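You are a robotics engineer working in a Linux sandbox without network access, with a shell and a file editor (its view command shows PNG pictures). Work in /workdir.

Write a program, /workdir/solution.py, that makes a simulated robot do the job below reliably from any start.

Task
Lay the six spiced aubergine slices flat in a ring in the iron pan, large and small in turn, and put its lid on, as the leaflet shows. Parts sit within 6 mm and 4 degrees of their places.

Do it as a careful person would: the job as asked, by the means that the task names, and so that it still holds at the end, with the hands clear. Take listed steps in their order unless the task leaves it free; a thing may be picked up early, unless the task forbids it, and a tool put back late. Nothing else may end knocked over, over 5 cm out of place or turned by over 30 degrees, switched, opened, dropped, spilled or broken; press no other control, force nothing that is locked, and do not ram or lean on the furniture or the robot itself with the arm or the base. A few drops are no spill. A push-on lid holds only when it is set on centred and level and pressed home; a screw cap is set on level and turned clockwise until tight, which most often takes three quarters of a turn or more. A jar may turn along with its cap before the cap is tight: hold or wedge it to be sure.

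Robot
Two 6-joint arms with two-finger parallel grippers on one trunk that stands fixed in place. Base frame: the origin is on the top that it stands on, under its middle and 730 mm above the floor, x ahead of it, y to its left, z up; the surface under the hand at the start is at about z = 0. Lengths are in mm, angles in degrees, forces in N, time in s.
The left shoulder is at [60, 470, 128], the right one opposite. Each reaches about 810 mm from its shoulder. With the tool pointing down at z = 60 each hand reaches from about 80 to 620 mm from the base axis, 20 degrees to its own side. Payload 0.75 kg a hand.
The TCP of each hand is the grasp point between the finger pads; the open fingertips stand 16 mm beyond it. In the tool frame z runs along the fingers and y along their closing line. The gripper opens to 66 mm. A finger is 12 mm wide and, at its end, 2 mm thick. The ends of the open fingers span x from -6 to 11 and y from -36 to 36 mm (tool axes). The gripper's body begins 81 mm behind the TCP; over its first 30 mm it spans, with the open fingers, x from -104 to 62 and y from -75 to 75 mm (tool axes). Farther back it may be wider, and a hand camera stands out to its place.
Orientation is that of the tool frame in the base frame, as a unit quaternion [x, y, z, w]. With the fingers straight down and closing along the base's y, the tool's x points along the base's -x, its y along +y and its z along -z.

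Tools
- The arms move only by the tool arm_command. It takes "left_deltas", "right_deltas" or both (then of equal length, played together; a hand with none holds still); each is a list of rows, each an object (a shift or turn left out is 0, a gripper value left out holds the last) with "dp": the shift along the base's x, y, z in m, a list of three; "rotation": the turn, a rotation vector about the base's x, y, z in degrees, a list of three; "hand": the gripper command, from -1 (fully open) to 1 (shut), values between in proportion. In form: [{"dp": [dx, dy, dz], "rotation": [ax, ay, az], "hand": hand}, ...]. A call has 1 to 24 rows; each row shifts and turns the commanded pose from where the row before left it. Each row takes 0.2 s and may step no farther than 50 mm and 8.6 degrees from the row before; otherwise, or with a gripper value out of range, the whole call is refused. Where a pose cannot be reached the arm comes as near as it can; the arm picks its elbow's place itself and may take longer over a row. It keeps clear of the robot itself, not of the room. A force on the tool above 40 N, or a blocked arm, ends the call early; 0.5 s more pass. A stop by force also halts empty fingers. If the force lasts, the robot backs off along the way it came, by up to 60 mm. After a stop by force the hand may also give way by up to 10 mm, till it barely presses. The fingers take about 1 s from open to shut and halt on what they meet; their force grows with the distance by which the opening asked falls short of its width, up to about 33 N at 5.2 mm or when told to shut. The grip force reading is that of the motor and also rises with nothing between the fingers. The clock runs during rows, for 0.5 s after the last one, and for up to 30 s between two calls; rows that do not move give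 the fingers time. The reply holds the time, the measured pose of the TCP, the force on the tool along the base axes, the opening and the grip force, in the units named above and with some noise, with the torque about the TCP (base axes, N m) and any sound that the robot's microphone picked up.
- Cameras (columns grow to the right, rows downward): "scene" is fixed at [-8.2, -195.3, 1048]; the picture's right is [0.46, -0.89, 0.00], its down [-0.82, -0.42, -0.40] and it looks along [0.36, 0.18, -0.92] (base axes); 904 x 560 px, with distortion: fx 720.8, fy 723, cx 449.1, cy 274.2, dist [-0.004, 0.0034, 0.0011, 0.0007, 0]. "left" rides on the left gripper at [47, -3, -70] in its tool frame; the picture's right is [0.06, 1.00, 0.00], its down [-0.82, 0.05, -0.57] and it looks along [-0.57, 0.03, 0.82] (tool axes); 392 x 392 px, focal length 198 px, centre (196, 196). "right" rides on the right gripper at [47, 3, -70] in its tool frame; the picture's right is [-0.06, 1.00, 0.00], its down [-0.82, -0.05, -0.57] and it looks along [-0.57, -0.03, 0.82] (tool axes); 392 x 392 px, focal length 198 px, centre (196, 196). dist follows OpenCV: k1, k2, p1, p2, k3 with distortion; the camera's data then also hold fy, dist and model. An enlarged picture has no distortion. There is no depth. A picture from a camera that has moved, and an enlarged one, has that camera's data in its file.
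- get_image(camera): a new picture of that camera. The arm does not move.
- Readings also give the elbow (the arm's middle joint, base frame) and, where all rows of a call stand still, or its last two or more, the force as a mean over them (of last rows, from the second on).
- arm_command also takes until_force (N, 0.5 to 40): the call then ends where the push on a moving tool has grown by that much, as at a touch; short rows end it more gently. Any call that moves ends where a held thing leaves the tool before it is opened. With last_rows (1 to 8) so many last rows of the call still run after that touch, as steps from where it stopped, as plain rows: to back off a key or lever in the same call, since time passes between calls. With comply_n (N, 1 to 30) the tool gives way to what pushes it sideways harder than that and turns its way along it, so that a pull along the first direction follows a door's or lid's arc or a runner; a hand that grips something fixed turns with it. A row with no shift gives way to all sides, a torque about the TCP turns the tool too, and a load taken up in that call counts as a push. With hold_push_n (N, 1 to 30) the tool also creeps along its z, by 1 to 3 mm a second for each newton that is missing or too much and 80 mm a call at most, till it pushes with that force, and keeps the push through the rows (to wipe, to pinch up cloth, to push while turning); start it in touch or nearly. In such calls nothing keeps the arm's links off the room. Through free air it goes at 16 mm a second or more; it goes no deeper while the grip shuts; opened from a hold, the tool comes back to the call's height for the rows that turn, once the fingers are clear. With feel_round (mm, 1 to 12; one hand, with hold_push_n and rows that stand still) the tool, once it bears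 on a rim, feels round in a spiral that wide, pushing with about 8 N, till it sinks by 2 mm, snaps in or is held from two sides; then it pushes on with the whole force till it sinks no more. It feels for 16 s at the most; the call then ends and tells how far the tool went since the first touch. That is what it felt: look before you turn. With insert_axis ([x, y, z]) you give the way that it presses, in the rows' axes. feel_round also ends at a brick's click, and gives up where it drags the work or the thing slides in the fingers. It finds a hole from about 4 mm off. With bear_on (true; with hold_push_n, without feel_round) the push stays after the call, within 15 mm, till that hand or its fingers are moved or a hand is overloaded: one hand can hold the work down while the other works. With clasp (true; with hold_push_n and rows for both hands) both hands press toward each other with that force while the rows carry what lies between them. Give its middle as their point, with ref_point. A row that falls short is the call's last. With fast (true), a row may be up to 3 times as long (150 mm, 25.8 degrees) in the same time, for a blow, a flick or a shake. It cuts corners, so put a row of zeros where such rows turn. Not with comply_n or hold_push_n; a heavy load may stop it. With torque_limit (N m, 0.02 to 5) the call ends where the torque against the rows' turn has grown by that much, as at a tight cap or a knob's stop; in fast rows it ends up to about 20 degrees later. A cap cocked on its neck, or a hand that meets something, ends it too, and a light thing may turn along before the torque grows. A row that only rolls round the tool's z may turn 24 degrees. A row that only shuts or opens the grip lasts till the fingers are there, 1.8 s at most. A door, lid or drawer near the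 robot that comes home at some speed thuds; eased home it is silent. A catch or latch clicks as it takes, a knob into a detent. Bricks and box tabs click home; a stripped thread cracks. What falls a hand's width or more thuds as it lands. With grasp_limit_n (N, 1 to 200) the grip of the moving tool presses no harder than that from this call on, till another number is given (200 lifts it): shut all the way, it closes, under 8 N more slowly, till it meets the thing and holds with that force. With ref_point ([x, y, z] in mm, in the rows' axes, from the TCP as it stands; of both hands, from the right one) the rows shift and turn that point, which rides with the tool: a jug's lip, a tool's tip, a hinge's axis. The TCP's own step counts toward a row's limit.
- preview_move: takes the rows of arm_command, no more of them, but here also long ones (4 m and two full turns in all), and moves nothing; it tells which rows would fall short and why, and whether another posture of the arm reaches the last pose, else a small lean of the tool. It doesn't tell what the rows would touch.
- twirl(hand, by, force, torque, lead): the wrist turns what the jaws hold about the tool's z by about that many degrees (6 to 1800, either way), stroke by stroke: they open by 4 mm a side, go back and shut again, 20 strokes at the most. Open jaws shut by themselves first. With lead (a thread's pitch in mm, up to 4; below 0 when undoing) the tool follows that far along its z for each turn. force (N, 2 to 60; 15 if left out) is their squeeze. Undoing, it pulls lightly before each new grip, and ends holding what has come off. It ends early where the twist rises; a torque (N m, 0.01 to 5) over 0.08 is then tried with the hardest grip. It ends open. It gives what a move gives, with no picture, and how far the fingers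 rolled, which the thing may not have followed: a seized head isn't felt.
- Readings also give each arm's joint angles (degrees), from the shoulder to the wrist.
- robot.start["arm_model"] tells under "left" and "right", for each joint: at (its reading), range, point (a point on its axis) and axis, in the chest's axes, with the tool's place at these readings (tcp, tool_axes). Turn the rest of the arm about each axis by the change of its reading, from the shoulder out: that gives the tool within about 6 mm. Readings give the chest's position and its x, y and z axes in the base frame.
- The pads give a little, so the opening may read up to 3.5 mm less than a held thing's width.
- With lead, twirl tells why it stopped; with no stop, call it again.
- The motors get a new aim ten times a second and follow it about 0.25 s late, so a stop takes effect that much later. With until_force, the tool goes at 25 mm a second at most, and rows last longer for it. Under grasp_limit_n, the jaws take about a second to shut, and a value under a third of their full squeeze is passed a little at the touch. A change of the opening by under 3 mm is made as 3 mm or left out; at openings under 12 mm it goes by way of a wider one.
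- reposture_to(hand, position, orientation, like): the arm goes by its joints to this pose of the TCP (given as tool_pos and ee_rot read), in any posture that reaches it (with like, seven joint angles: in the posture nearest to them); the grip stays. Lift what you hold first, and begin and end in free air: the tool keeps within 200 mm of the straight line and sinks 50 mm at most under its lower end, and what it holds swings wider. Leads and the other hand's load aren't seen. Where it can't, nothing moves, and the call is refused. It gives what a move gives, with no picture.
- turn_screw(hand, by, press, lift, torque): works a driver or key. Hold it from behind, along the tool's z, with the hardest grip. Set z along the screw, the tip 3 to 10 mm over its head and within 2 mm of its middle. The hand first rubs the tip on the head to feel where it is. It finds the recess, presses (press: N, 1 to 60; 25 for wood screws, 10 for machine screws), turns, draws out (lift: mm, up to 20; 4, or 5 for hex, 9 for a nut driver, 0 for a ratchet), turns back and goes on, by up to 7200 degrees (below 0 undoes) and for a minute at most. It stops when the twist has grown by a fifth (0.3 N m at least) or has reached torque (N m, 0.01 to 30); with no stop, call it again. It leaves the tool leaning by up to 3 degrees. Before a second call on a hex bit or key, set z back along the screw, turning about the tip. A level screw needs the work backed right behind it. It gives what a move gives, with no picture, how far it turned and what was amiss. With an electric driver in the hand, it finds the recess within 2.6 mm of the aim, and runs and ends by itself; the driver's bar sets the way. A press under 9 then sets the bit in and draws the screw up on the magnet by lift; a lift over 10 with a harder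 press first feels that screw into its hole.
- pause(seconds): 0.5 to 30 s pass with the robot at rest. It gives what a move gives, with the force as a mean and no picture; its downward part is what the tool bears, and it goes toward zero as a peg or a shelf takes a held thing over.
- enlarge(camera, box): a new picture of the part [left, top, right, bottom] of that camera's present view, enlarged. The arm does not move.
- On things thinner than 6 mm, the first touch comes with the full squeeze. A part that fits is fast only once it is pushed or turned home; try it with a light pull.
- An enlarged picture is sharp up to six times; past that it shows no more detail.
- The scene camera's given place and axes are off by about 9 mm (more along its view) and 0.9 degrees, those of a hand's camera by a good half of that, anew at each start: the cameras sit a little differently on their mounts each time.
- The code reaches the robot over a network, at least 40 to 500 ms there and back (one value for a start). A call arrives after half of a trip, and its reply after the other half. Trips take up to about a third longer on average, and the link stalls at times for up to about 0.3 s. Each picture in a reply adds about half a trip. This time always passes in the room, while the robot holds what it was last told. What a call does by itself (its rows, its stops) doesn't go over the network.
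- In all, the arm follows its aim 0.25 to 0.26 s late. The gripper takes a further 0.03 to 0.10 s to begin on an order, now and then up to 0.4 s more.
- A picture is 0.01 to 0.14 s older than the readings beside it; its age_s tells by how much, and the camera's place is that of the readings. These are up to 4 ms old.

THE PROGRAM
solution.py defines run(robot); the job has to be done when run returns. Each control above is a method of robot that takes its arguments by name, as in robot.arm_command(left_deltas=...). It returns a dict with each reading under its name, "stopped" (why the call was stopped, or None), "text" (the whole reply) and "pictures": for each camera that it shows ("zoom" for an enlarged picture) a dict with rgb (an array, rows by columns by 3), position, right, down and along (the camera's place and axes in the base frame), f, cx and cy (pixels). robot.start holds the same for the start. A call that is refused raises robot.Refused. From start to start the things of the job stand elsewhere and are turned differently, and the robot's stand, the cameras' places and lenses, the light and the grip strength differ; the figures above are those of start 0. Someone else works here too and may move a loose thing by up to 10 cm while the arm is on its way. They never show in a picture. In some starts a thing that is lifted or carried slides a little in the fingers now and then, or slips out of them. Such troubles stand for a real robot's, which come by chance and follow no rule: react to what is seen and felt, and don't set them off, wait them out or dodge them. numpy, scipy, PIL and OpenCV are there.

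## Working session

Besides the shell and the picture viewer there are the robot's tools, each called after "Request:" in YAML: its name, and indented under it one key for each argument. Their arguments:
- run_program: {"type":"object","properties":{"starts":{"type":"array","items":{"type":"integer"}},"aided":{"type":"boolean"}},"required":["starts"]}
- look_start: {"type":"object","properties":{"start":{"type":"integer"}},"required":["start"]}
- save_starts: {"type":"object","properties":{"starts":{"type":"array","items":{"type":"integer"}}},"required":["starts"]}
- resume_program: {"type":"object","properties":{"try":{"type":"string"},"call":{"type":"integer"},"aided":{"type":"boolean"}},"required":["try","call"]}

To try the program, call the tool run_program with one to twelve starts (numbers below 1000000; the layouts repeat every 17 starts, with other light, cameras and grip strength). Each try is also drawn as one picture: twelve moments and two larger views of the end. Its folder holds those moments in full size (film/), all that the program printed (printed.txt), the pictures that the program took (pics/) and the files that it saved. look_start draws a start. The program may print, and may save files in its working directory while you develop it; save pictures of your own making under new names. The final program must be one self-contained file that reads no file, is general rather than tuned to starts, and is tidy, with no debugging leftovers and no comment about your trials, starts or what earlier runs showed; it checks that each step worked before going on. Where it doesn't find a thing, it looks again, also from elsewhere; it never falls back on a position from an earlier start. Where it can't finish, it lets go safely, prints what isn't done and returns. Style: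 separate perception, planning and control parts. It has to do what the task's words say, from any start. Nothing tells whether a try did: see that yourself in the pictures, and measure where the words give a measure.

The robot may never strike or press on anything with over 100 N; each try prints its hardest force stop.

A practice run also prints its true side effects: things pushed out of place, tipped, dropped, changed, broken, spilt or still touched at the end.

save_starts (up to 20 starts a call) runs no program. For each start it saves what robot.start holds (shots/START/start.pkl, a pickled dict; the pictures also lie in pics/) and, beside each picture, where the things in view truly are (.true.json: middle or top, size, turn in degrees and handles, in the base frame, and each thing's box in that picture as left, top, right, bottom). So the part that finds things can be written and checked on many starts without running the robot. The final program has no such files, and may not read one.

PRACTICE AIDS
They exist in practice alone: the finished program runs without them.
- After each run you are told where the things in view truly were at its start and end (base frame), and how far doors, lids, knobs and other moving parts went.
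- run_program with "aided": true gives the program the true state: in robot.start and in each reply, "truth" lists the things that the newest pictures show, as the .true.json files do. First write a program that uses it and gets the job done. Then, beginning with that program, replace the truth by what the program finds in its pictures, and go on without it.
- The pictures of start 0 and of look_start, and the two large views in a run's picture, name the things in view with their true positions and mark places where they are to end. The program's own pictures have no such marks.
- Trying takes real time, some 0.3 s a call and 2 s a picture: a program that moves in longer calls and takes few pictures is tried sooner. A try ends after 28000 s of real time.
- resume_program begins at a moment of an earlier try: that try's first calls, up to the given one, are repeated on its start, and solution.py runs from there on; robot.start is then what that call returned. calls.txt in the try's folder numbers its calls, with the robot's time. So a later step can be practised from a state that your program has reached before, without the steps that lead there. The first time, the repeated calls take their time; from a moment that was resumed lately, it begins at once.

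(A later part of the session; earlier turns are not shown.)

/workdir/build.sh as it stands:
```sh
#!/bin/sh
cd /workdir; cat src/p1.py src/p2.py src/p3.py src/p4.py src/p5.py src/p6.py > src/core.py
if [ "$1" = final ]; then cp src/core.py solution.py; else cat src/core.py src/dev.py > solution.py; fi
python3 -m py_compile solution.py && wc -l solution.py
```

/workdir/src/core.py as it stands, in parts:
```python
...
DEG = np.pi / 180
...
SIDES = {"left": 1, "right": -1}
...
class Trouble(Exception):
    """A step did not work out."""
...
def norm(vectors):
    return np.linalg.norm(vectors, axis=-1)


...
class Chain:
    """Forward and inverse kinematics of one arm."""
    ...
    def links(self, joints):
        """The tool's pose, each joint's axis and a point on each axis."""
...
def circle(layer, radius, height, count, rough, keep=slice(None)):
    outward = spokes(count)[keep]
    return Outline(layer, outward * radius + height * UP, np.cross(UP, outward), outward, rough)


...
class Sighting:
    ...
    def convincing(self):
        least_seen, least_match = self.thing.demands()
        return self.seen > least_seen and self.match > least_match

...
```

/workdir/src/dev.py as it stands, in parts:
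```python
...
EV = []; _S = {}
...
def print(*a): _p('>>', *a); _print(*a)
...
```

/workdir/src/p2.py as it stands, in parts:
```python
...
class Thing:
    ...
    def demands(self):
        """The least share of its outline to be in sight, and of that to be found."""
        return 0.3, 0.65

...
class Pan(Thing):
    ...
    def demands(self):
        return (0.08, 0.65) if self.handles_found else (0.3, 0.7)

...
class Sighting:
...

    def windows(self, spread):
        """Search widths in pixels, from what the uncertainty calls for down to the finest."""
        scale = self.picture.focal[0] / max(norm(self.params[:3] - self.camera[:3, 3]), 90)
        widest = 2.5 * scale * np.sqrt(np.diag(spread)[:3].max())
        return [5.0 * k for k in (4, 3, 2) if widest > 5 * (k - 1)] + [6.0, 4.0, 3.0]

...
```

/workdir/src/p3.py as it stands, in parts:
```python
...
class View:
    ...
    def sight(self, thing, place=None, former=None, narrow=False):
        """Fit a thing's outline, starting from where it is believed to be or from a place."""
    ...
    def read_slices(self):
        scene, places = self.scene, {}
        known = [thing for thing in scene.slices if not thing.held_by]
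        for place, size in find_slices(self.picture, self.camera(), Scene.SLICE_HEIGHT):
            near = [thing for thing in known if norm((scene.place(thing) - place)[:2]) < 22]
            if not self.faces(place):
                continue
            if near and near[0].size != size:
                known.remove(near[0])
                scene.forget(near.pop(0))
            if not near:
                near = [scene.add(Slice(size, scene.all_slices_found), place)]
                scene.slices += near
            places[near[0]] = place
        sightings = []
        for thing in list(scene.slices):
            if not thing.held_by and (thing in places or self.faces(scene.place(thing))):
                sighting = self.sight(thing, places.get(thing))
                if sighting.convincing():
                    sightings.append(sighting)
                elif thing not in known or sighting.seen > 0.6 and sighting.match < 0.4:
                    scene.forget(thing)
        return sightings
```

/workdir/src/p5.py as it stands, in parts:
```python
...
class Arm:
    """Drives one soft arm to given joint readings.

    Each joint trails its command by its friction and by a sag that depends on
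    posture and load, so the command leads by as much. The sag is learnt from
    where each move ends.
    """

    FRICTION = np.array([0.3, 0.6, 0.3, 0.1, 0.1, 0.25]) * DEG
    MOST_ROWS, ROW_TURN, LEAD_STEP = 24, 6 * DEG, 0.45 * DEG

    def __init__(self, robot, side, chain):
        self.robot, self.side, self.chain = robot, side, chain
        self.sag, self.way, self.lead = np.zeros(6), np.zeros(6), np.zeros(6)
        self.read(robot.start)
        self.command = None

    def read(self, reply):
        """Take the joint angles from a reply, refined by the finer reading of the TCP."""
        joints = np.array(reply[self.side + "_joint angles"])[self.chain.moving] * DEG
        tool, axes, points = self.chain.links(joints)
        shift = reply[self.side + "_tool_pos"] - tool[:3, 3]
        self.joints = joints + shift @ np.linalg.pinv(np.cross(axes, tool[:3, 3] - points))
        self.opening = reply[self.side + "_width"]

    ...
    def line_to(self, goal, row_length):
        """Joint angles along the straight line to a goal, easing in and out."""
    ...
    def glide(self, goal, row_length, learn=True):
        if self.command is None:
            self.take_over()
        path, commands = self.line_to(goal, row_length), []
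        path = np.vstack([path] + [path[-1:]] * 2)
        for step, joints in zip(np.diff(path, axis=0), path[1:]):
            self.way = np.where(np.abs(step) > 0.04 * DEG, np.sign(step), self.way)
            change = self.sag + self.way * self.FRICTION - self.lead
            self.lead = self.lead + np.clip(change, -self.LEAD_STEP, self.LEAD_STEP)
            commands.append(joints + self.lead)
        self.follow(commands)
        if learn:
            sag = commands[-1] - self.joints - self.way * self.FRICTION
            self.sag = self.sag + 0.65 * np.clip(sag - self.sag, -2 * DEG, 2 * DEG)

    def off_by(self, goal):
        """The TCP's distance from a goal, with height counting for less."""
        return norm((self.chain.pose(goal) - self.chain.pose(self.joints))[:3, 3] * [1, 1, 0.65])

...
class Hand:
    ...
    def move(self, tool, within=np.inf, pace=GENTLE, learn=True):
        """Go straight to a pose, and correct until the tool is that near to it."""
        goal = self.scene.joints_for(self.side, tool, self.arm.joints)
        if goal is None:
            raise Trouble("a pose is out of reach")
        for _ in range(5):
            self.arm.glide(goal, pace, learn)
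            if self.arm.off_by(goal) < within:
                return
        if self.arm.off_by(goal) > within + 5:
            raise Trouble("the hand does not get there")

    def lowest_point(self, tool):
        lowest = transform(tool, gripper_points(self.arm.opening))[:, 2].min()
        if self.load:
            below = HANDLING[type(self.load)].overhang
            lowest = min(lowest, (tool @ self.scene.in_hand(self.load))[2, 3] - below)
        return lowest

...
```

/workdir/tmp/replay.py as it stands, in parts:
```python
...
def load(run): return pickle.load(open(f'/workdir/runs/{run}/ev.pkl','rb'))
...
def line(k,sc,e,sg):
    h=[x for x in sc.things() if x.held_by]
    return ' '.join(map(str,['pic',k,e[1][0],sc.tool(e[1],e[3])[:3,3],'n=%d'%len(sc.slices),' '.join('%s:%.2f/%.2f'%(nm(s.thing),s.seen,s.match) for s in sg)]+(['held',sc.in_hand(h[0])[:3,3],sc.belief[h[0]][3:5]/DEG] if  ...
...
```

View /workdir/tmp/a.png

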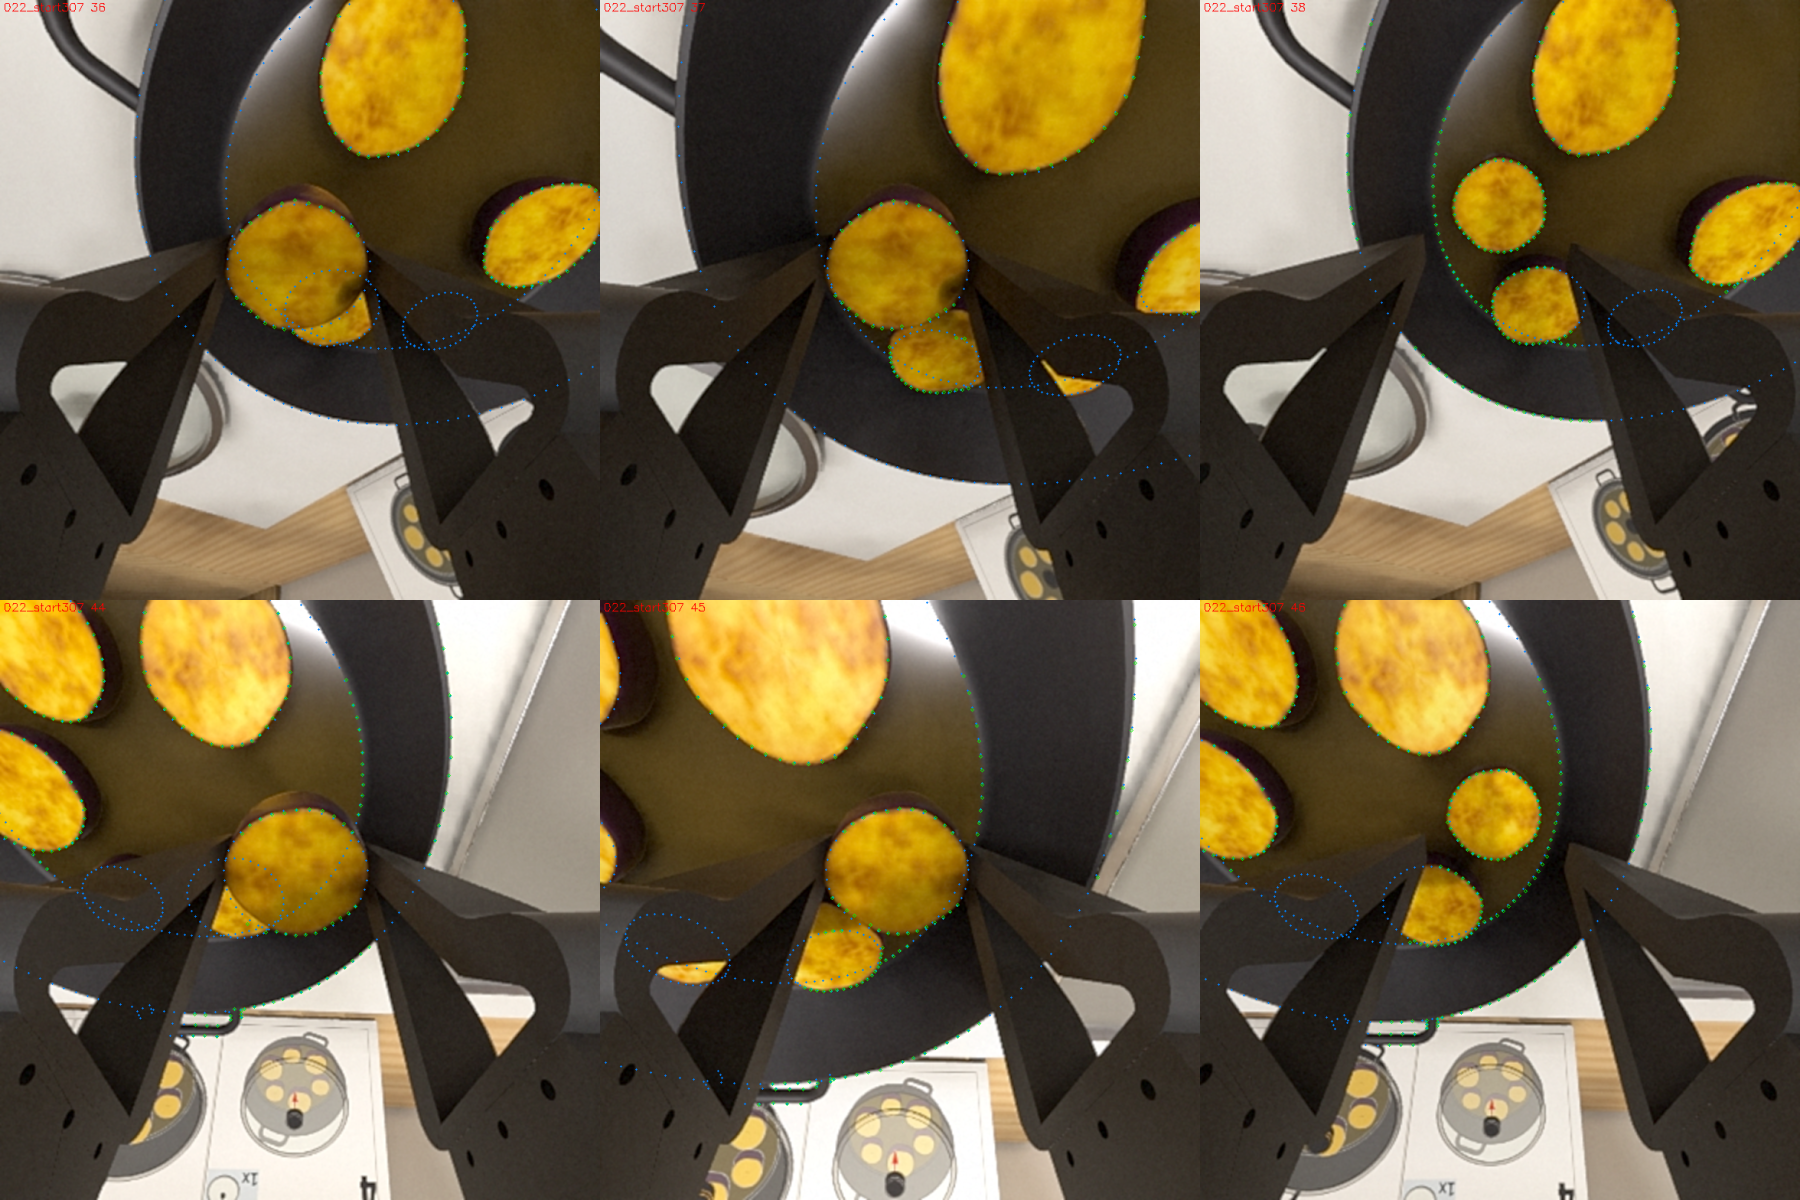

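```bash
cd /workdir/tmp; cat replay.py; cat jp2.py
```

```text
import sys, pickle, numpy as np, cv2
sys.path.insert(0,'/workdir/src'); sys.path.insert(0,'/workdir/tmp')
import core as C
from core import *
np.set_printoptions(suppress=True, precision=1, linewidth=220)
def load(run): return pickle.load(open(f'/workdir/runs/{run}/ev.pkl','rb'))
SG=[]
_f=View.fuse
def _fuse(self,s): SG.extend(s); return _f(self,s)
View.fuse=_fuse
def nm(t): return getattr(t,'size',type(t).__name__)[:3]
class R: pass
def mkscene(start):
    r=R(); r.start=start
    return Job(r).scene
def replay(run, cb=None, pre=None, stop=None):
    EV=load(run); sc=mkscene(EV[0][1]); k=-1
    for e in EV[1:]:
        if e[0]=='observe':
            k+=1
            if stop is not None and k>stop: break
            _,side,shot,joints,opening,lw,truth=e[:7]
            sc.lid_wanted=lw; SG.clear()
            for t in sc.things():
                if t.held_by==side and abs(opening-gripped_width(t))>5: sc.forget(t)
            if pre: pre(k,sc,e)
            sc.observe(side,shot,joints,opening)
            if cb: cb(k,sc,e,list(SG))
        elif e[0]=='forget':
            c=[t for t in sc.things() if type(t).__name__==e[1]]
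            if c:
                t=min(c,key=lambda t:norm(sc.place(t)-e[2]))
                if norm(sc.place(t)-e[2])<10: sc.forget(t)
        elif e[0]=='mount':
            sc.errors['left' if e[1] else 'right'].mount=e[2]
        elif e[0]=='attach':
            _,place,is_lid,side,j=e
            t=sc.lid if is_lid else min(sc.slices,key=lambda t:norm(sc.place(t)-place))
            if t is None: break
            sc.attach(t,side,j)
        elif e[0]=='detach':
            t=next(t for t in sc.things() if t.held_by); sc.detach(t,e[1],e[2])
    return sc
def view_of(sc,e):
    _,side,shot,joints,opening=e[:5]
    pic=Picture(shot); er=sc.errors[side]
    j=er.chain.solve(pic.read_camera@inverse(er.read_mount),joints)
    for corners in Fingers(opening,0).corners: pic.cover(pic.project(er.mount,corners))
    return View(sc,side,j,pic)
def draw(sc,e,sg,Z=2,label=''):
    v=view_of(sc,e); im=cv2.resize(np.array(e[2]['rgb'])[:,:,::-1].copy(),None,fx=Z,fy=Z,interpolation=cv2.INTER_CUBIC)
    im=(255*(im/255.)**0.75).astype(np.uint8)
    for t in sc.things():
        if t.held_by and t.held_by!=e[1]: continue
        view=inverse(sc.pose(t))@v.camera(t)
        for l in t.outlines(view[:3,3]):
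            for p in v.picture.project(view,l.points+sc.belief[t][6]*l.outward):
                if abs(p).max()<1000: cv2.circle(im,tuple((p*Z).round().astype(int)),1,(255,0,255) if isinstance(t,Lid) else (255,128,0),-1)
    for s in sg:
        for m,c in zip(s.marks,s.clear):
            if c: cv2.circle(im,tuple((m*Z).round().astype(int)),2,(0,255,0),1)
    cv2.putText(im,label,(4,14),0,0.5,(0,0,255),1)
    return im
def sheet(ims,out,cols=None):
    cols=cols or (2 if len(ims)<5 else 3)
    while len(ims)%cols: ims.append(ims[0]*0)
    im=np.vstack([np.hstack(ims[i:i+cols]) for i in range(0,len(ims),cols)]); f=min(1,1800/im.shape[1]); cv2.imwrite(out,cv2.resize(im,None,fx=f,fy=f,interpolation=cv2.INTER_AREA))
def line(k,sc,e,sg):
    h=[x for x in sc.things() if x.held_by]
    return ' '.join(map(str,['pic',k,e[1][0],sc.tool(e[1],e[3])[:3,3],'n=%d'%len(sc.slices),' '.join('%s:%.2f/%.2f'%(nm(s.thing),s.seen,s.match) for s in sg)]+(['held',sc.in_hand(h[0])[:3,3],sc.belief[h[0]][3:5]/DEG] if h else [])))
if __name__=='__main__':
    ims=[]
    for a in sys.argv[2:]:
        run,ks=a.split(':'); ks=list(map(int,ks.split(',')))
        def cb(k,sc,e,sg):
            if k in ks: print(line(k,sc,e,sg)); ims.append(draw(sc,e,sg,label=f'{run} {k}'))
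        replay(run,cb,stop=max(ks))
    sheet(ims,sys.argv[1])
import pickle
exec(open('src/p1.py').read())
np.set_printoptions(suppress=True,precision=2,linewidth=200)
for s in(0,4):
    L,am=pickle.load(open(f'runs/009_start{s}/j.pkl','rb')); ch=Chain(am['left'],np.array([0,0,128.]))
    seg=L[15:25]; Q=np.array([x[2]-x[1] for x in seg]); print('joint sd',Q.std(0)/DEG); print(np.corrcoef(Q.T))
    E=np.array([np.r_[gap_between(ch.pose(x[1]),ch.pose(x[2]))] for x in seg]); E-=E.mean(0); E[:,3:]/=DEG; print(E)
for s in(0,4):
    B,am=pickle.load(open(f'runs/010_start{s}/j.pkl','rb'))
    for g,b in B[::5]: print((g/DEG).round(),b/DEG)
```

```bash
cd /workdir/tmp; cat > corr.py <<'P'
from replay import *
import glob
rows=[]
for d in sorted(glob.glob('/workdir/runs/022*')+glob.glob('/workdir/runs/016*')+glob.glob('/workdir/runs/019*')):
    run=d.split('/')[-1]; EV=load(run); st=EV[0][1]
    arms={s:Arm(type('R',(),{'start':st}),s,Chain(st['arm_model'][s],np.array(st['chest position']))) for s in SIDES}
    last={s:None for s in SIDES}
    for e in EV[1:]:
        if e[0]!='glide': continue
        _,side,q0,goal,sag,q1=e; a=arms[side]; a.joints=q0; a.sag=sag[0]
        far=a.off_by(goal)
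        try: path=a.line_to(goal,14.0 if far<60 else 36.)
        except Trouble: continue
        path=np.vstack([path]+[path[-1:]]*2); w0=a.way.copy()
        for step,j in zip(np.diff(path,axis=0),path[1:]):
            a.way=np.where(np.abs(step)>0.04*DEG,np.sign(step),a.way)
            a.lead=a.lead+np.clip(a.sag+a.way*a.FRICTION-a.lead,-a.LEAD_STEP,a.LEAD_STEP)
        c=path[-1]+a.lead
        if last[side] is not None: rows.append((run,side,far,np.allclose(goal,last[side][1]),(c-last[side][0])/DEG,(q1-q0)/DEG,(goal-q0)/DEG,w0,a.way.copy(),(c-q1)/DEG,(c-q0)/DEG))
        last[side]=(c,goal)
pickle.dump(rows,open('corr.pkl','wb'))
R=[r for r in rows if r[3]]
print(len(rows),len(R))
W=600; im=np.full((2*W,3*W,3),255,np.uint8)
for j in range(6):
    o=np.array([j%3*W+W//2,j//3*W+W//2]); S=110
    for k in (-2,-1,0,1,2):
        cv2.line(im,tuple(map(int,o+[k*S,-280])),tuple(map(int,o+[k*S,280])),(220,220,220)); cv2.line(im,tuple(map(int,o+[-280,k*S])),tuple(map(int,o+[280,k*S])),(220,220,220))
    cv2.line(im,tuple(map(int,o+[-280,280])),tuple(map(int,o+[280,-280])),(180,180,180))
    for r in R:
        col=(0,0,255) if r[7][j]!=r[8][j] else (255,0,0)
        if '310' in r[0]: col=(0,160,0)
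        cv2.circle(im,tuple(map(int,o+np.clip([r[4][j]*S,-r[5][j]*S],-290,290))),2,col,-1)
cv2.imwrite('a.png',im)
P
python3 corr.py
```

```text
2567 438
```

View /workdir/tmp/a.png

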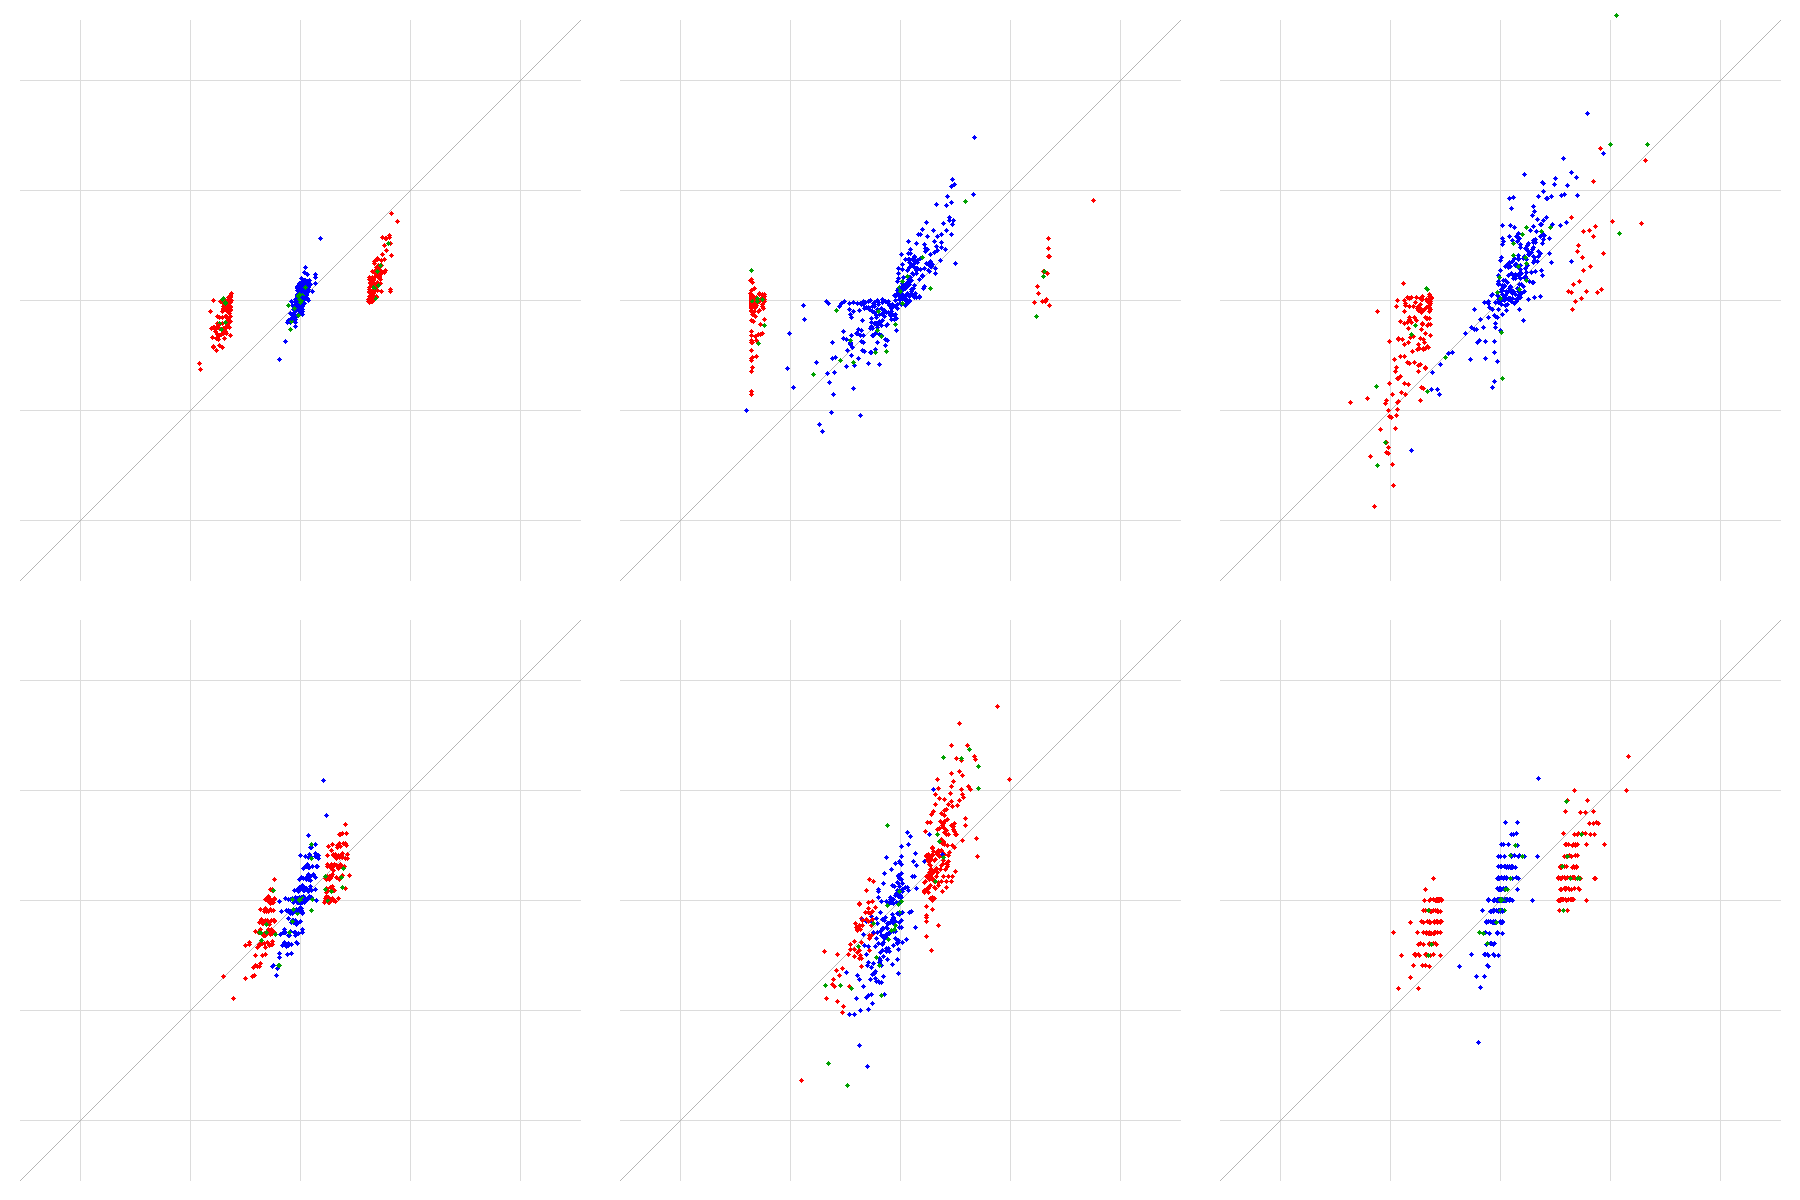

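```bash
cd /workdir/tmp; cat > corr2.py <<'P'
from replay import *
import glob
seqs=[]
for d in sorted(glob.glob('/workdir/runs/022*')+glob.glob('/workdir/runs/016*')+glob.glob('/workdir/runs/013*')):
    run=d.split('/')[-1]; EV=load(run); st=EV[0][1]
    if not any(e[0]=='glide' for e in EV): continue
    arms={s:Arm(type('R',(),{'start':st}),s,Chain(st['arm_model'][s],np.array(st['chest position']))) for s in SIDES}
    S={s:[] for s in SIDES}; held=None; G=[e for e in EV if e[0]=='glide']
    for e in EV[1:]:
        if e[0]=='attach': held='lid' if e[2] else 'slice'
        if e[0] in('detach','forget'): held=None
        if e[0]!='glide': continue
        _,side,q0,goal,sag,q1=e; a=arms[side]; a.joints=q0; a.sag=sag[0]
        far=a.off_by(goal)
        try: path=a.line_to(goal,14.0 if far<60 else 36.)
        except Trouble: continue
        path=np.vstack([path]+[path[-1:]]*2); w0=a.way.copy()
        for step,j in zip(np.diff(path,axis=0),path[1:]):
            a.way=np.where(np.abs(step)>0.04*DEG,np.sign(step),a.way)
            a.lead=a.lead+np.clip(a.sag+a.way*a.FRICTION-a.lead,-a.LEAD_STEP,a.LEAD_STEP)
        c=path[-1]+a.lead
        tool,ax,pt=a.chain.links(q1); J=np.cross(ax,tool[:3,3]-pt).T
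        nxt=[g for g in G[[id(g) for g in G].index(id(e))+1:] if g[1]==side]
        learn=not nxt or not np.allclose(nxt[0][4][0],sag[0])
        if held!='lid': S[side].append(dict(y=(c-q1)/DEG,way=a.way.copy(),dq=(goal-q0)/DEG,far=far,J=J*DEG,q=q1/DEG,learn=learn,reach=[norm((pt[4]-pt[1])[:2]),norm((pt[4]-pt[2])[:2])],z=tool[2,3]))
    seqs+=[(run,s,S[s]) for s in SIDES]
pickle.dump(seqs,open('corr2.pkl','wb'))
P
python3 corr2.py; cat > corr3.py <<'P'
import pickle,numpy as np
from scipy.optimize import minimize
np.set_printoptions(suppress=True,precision=2,linewidth=200)
seqs=pickle.load(open('corr2.pkl','rb'))
F0=np.array([0.3,0.6,0.3,0.1,0.1,0.25])
def ev(F,gain,gfar=None,gf=0,grav=(0,0),soft=0):
    E=[];T=[]
    for run,side,S in seqs:
        s=np.zeros(6); f=F.copy()
        for r in S:
            g=np.array([0,grav[0]*(r['reach'][0]-400)/100,grav[1]*(r['reach'][1]-280)/100,0,0,0])
            e=r['y']-s-r['way']*f-g
            if r['learn']:
                if r['far']<40 and side=='left': E.append(e); T.append(np.linalg.norm(r['J']@e*[1,1,.65]))
                k=gain if gfar is None or r['far']<60 else gfar
                s=s+k*np.clip(e,-2,2); f=f+gf*e*r['way']
    return np.sqrt(np.mean(np.square(E),0)),np.sqrt(np.mean(np.square(T))),np.percentile(T,[50,90,99])
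for g in (0.65,0.5,0.35,0.2,0.1): print(g,*ev(F0,g))
for g in (0.35,0.2):
  for gfar in (0.35,0.65,0.8): print('gfar',g,gfar,*ev(F0,g,gfar))
for gf in (0.05,0.1,0.2): print('gf',gf,*ev(F0,0.35,0.65,gf))
for k in (0.5,0.75,1.25): print('F',k,*ev(F0*k,0.35,0.65))
for a in (-0.6,-0.3,0.3): print('grav',a,*ev(F0,0.35,0.65,0,(a,a)))
P
python3 corr3.py
```

```text
0.65 [0.12 0.3  0.38 0.16 0.32 0.22] 2.0241964767759213 [1.57 3.15 4.8 ]
0.5 [0.11 0.31 0.37 0.16 0.31 0.21] 2.113300822129929 [1.65 3.29 5.  ]
0.35 [0.11 0.34 0.36 0.15 0.3  0.2 ] 2.2905147730011453 [1.76 3.51 5.38]
0.2 [0.1  0.38 0.36 0.15 0.29 0.2 ] 2.6020566043495896 [1.97 4.11 6.15]
0.1 [0.1  0.44 0.36 0.15 0.29 0.2 ] 3.2155969424000146 [2.25 4.94 8.41]
gfar 0.35 0.35 [0.11 0.34 0.36 0.15 0.3  0.2 ] 2.2905147730011453 [1.76 3.51 5.38]
gfar 0.35 0.65 [0.11 0.31 0.38 0.15 0.3  0.21] 2.025928987255643 [1.61 3.08 4.65]
gfar 0.35 0.8 [0.11 0.3  0.39 0.15 0.31 0.21] 1.9686254320759613 [1.56 2.97 4.53]
gfar 0.2 0.35 [0.11 0.35 0.36 0.15 0.29 0.2 ] 2.3886807117370035 [1.79 3.77 5.52]
gfar 0.2 0.65 [0.11 0.33 0.39 0.15 0.3  0.21] 2.111519943461509 [1.67 3.28 4.88]
gfar 0.2 0.8 [0.12 0.32 0.42 0.15 0.32 0.22] 2.0391260721109115 [1.63 3.09 4.63]
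gf 0.05 [0.11 0.34 0.38 0.15 0.3  0.21] 2.1530159949906267 [1.54 3.38 5.51]
gf 0.1 [0.11 0.35 0.38 0.16 0.3  0.22] 2.2590094525451145 [1.54 3.53 6.2 ]
gf 0.2 [0.12 0.36 0.39 0.16 0.31 0.23] 2.44235212443787 [1.49 3.86 7.32]
F 0.5 [0.17 0.57 0.43 0.15 0.3  0.24] 3.9412575239658865 [3.29 6.06 8.07]
F 0.75 [0.12 0.42 0.39 0.15 0.3  0.22] 2.827973144158235 [2.27 4.38 6.02]
F 1.25 [0.15 0.27 0.38 0.16 0.31 0.22] 1.9632631179582565 [1.56 2.87 4.62]
grav -0.6 [0.11 0.3  0.38 0.15 0.3  0.21] 2.118640577277468 [1.72 3.21 4.79]
grav -0.3 [0.11 0.28 0.38 0.15 0.3  0.21] 1.8794799146545191 [1.56 2.81 4.03]
grav 0.3 [0.11 0.38 0.38 0.15 0.3  0.21] 2.504629805752627 [1.99 3.77 5.95]
```

```bash
cd /workdir/tmp; cat >> corr3.py <<'P'
print()
for F in ([0.3,0.72,0.3,0.1,0.1,0.25],[0.28,0.72,0.36,0.1,0.1,0.22],[0.28,0.8,0.36,0.1,0.15,0.22],[0.28,0.72,0.25,0.1,0.05,0.22]):
  for g,gf in ((0.4,0.8),(0.3,0.8),(0.4,0.65)):
    print(F,g,gf,*ev(np.array(F),g,gf))
P
python3 corr3.py | tail -12
```

```text
[0.3, 0.72, 0.3, 0.1, 0.1, 0.25] 0.4 0.8 [0.11 0.27 0.39 0.16 0.31 0.21] 1.7421569569662831 [1.41 2.47 3.95]
[0.3, 0.72, 0.3, 0.1, 0.1, 0.25] 0.3 0.8 [0.11 0.28 0.4  0.15 0.31 0.21] 1.757172294802161 [1.44 2.49 4.06]
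[0.3, 0.72, 0.3, 0.1, 0.1, 0.25] 0.4 0.65 [0.11 0.26 0.38 0.15 0.3  0.21] 1.7553278058364026 [1.39 2.57 3.99]
[0.28, 0.72, 0.36, 0.1, 0.1, 0.22] 0.4 0.8 [0.11 0.27 0.39 0.16 0.31 0.21] 1.6948605424248957 [1.33 2.45 4.05]
[0.28, 0.72, 0.36, 0.1, 0.1, 0.22] 0.3 0.8 [0.11 0.28 0.39 0.15 0.31 0.22] 1.7110889489535397 [1.35 2.47 4.16]
[0.28, 0.72, 0.36, 0.1, 0.1, 0.22] 0.4 0.65 [0.11 0.26 0.37 0.15 0.3  0.21] 1.723197335040233 [1.32 2.55 4.25]
[0.28, 0.8, 0.36, 0.1, 0.15, 0.22] 0.4 0.8 [0.11 0.29 0.39 0.16 0.33 0.21] 1.8080836712496478 [1.42 2.63 4.42]
[0.28, 0.8, 0.36, 0.1, 0.15, 0.22] 0.3 0.8 [0.11 0.3  0.39 0.15 0.33 0.22] 1.8170418038451865 [1.44 2.62 4.34]
[0.28, 0.8, 0.36, 0.1, 0.15, 0.22] 0.4 0.65 [0.11 0.28 0.37 0.15 0.32 0.21] 1.7982986816490376 [1.4  2.63 4.47]
[0.28, 0.72, 0.25, 0.1, 0.05, 0.22] 0.4 0.8 [0.11 0.27 0.4  0.16 0.31 0.21] 1.7579062187500665 [1.45 2.53 3.89]
[0.28, 0.72, 0.25, 0.1, 0.05, 0.22] 0.3 0.8 [0.11 0.28 0.41 0.15 0.31 0.22] 1.7751142868163197 [1.46 2.55 4.12]
[0.28, 0.72, 0.25, 0.1, 0.05, 0.22] 0.4 0.65 [0.11 0.26 0.39 0.15 0.3  0.21] 1.7575117159805609 [1.4  2.61 4.2 ]
```

```bash
cd /workdir; python3 - <<'P'
p='src/p5.py'; s=open(p).read()
s=s.replace("np.array([0.3, 0.6, 0.3, 0.1, 0.1, 0.25]) * DEG","np.array([0.28, 0.7, 0.35, 0.1, 0.1, 0.22]) * DEG")
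s=s.replace('''        path, commands = self.line_to(goal, row_length), []
        path = np.vstack''','''        path, commands = self.line_to(goal, row_length), []
        # Over a short way the sag hardly changes, and a miss is mostly chance.
        gain = 0.7 if len(path) > 2 else 0.45
        path = np.vstack''')
s=s.replace("self.sag + 0.65 * np.clip","self.sag + gain * np.clip")
old=s[s.index('        for _ in range(5):\n            self.arm.glide'):s.index('    def lowest_point')]
new='''        for concession in (0, 0, 0, 0.3, 0.8, 2, 5):
            self.arm.glide(goal, pace, learn)
            if self.arm.off_by(goal) < within + concession:
                return
        raise Trouble("the hand does not get there")

'''
s=s.replace(old,new)
open(p,'w').write(s)
p='src/p3.py'; s=open(p).read()
old='''            if near and near[0].size != size:
                known.remove(near[0])
'''
new='''            if near and near[0].size != size:
                # A shadow across a large slice makes it look small.
                if self.sight(near[0]).convincing():
                    continue
                known.remove(near[0])
'''
assert old in s
s=s.replace(old,new); open(p,'w').write(s)
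P
./build.sh; cd tmp; python3 replay.py a.png 022_start307:36,37,38,44,45,46; python3 pan.py '022*'
```

```text
1822 solution.py
pic 36 l [297.7 -19.4  97.3] n=6 sma:0.68/0.74 lar:0.78/0.97 lar:0.85/1.00 held [ 2.2  0.6 11.6] [-0.5 -0.8]
pic 37 l [295.1 -21.8  60.6] n=6 sma:0.68/0.93 lar:0.68/0.96 lar:0.45/0.94 sma:0.33/0.92 held [ 2.1  0.4 12.2] [-0.9 -0.4]
pic 38 l [293.9 -23.2  97.7] n=6 Pan:0.32/0.82 lar:0.75/1.00 lar:0.70/1.00 sma:1.00/1.00 sma:0.80/1.00
pic 44 l [347.1  78.5 100. ] n=6 sma:0.68/0.85 Pan:0.24/0.87 lar:0.70/1.00 lar:0.57/1.00 sma:0.53/1.00 held [ 0.8 -0.3 10.6] [-0.9 -0.4]
pic 45 l [347.6  77.8  58.3] n=6 sma:0.68/0.96 Pan:0.21/0.87 lar:0.60/1.00 lar:0.35/1.00 held [ 0.8  0.2 11.3] [-0.7 -0.4]
pic 46 l [344.6  78.   96.6] n=6 Pan:0.31/0.90 lar:0.75/1.00 lar:0.55/1.00 sma:0.53/1.00 sma:1.00/1.00 lar:0.57/1.00
022_start300 | lid 0.84 [0.6 0.7] 0.89 [0.3 0.5]
022_start301 | lid 0.79 [-0.   1.7] 0.82 [-0.   1.5]
022_start302 | lid 0.86 [-0.2 -0. ] 0.86 [-0.4 -0.3]
022_start303 | lid 0.94 [0.  0.8] 0.78 [-0.1  0.5]
022_start304 | lid 0.89 [-0.4  0.7] 0.76 [-0.4  0.8]
022_start305 | lid 0.88 [0.2 0.3] 0.81 [0.3 0.1]
022_start306 | lid 0.76 [ 0.6 -0.5] 0.82 [ 0.4 -0.6]
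022_start307 | lid 0.79 [-0.2  1. ] 0.77 [-0.1  0.7]
022_start308 | lid 0.76 [0.3 0.5] 0.81 [ 0.3 -0.1]
022_start309 | lid 0.87 [0.1 0.5] 0.84 [0.  0.4]
022_start310 | lid 0.80 [0.2 0.3] 0.83 [0.1 0.1]
022_start311 | lid 0.81 [0.1 0.4] 0.76 [0.1 0.5]
```

```bash
cd /workdir; python3 - <<'P'
p='src/p3.py'; s=open(p).read()
old='''                # A shadow across a large slice makes it look small.
                if self.sight(near[0]).convincing():
                    continue
'''
new='''                # A large slice looks small when part of it is hidden or in shadow.
                if not near[0].stray and not self.sight(near[0]).refuting():
                    continue
'''
assert old in s
s=s.replace(old,new); open(p,'w').write(s)
p='src/p2.py'; s=open(p).read()
old='''    def windows(self, spread):'''
new='''    def refuting(self):
        return self.seen > self.thing.demands()[0] and not self.convincing()

    def windows(self, spread):'''
s=s.replace(old,new); open(p,'w').write(s)
P
./build.sh; cd tmp; python3 replay.py a.png 022_start307:36,37,38,44,45,46 020_start4:32,33,34,35,36,37 020_start0:32,33,34 020_start7:33,34,35; python3 replay.py a.png 020_start4:32,33,34 020_start0:32,33,34 020_start7:33,34,35 >/dev/null && echo ok
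```

```text
1825 solution.py
pic 36 l [297.7 -19.4  97.3] n=6 sma:0.68/0.74 lar:0.78/0.97 lar:0.85/1.00 held [ 2.2  0.6 11.6] [-0.5 -0.8]
pic 37 l [295.1 -21.8  60.6] n=6 sma:0.68/0.93 lar:0.68/0.96 lar:0.45/0.94 held [ 2.1  0.4 12.2] [-0.9 -0.4]
pic 38 l [293.8 -23.1  98.1] n=6 Pan:0.31/0.82 lar:0.75/1.00 lar:0.70/1.00 lar:0.80/1.00 sma:1.00/1.00
pic 44 l [347.   78.6 100.1] n=6 sma:0.68/0.85 Pan:0.24/0.87 lar:0.70/1.00 lar:0.57/1.00 sma:0.53/1.00 held [ 0.8 -0.3 10.6] [-0.9 -0.4]
pic 45 l [347.5  78.   58.3] n=6 sma:0.68/0.96 Pan:0.22/0.87 lar:0.60/1.00 lar:0.35/1.00 held [ 0.8  0.2 11.3] [-0.7 -0.4]
pic 46 l [344.6  78.1  96.6] n=6 Pan:0.31/0.90 lar:0.75/1.00 lar:0.55/1.00 lar:0.57/1.00 sma:0.53/1.00 sma:1.00/1.00
pic 32 l [313.1  69.4 223.6] n=5 Pan:0.78/0.94 lar:1.00/1.00 lar:1.00/1.00 sma:1.00/1.00 lar:1.00/0.75
pic 33 l [352.   49.7 160.4] n=5 Pan:0.67/0.91 lar:1.00/1.00 lar:1.00/1.00 sma:1.00/1.00 lar:1.00/0.85
pic 34 l [310.8  30.4 158.1] n=5 Pan:0.67/0.90 lar:0.65/1.00 lar:1.00/1.00 sma:1.00/1.00 lar:1.00/0.75
pic 35 l [292.6 325.6 228.1] n=5 Pan:0.27/0.84 sma:1.00/1.00
pic 36 l [270.1 348.  232.9] n=5 Pan:0.26/0.89
pic 37 l [372.7 263.8 222.2] n=5 Pan:0.13/0.79 sma:0.65/1.00 sma:0.78/0.97
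pic 32 l [315.1  79.6 221.3] n=5 Pan:0.77/0.93 lar:1.00/1.00 sma:1.00/1.00 lar:1.00/1.00 lar:1.00/1.00
pic 33 l [350.9  62.1 160.1] n=5 Pan:0.70/0.86 lar:1.00/1.00 sma:1.00/1.00 lar:1.00/1.00 lar:1.00/1.00
pic 34 l [315.   42.2 158.2] n=5 Pan:0.68/0.86 lar:0.82/1.00 sma:1.00/1.00 lar:0.68/1.00 lar:1.00/1.00
pic 33 l [309.5 132.  221. ] n=5 Pan:0.80/0.98 sma:1.00/1.00 lar:1.00/1.00 lar:0.95/0.97 lar:1.00/1.00
pic 34 l [351.4 118.  159. ] n=5 Pan:0.58/0.87 sma:1.00/1.00 lar:1.00/1.00 lar:0.82/1.00 lar:1.00/1.00
pic 35 l [310.   89.2 157.8] n=5 Pan:0.63/0.93 sma:1.00/1.00 lar:0.80/1.00 lar:1.00/1.00 lar:1.00/1.00
ok
```

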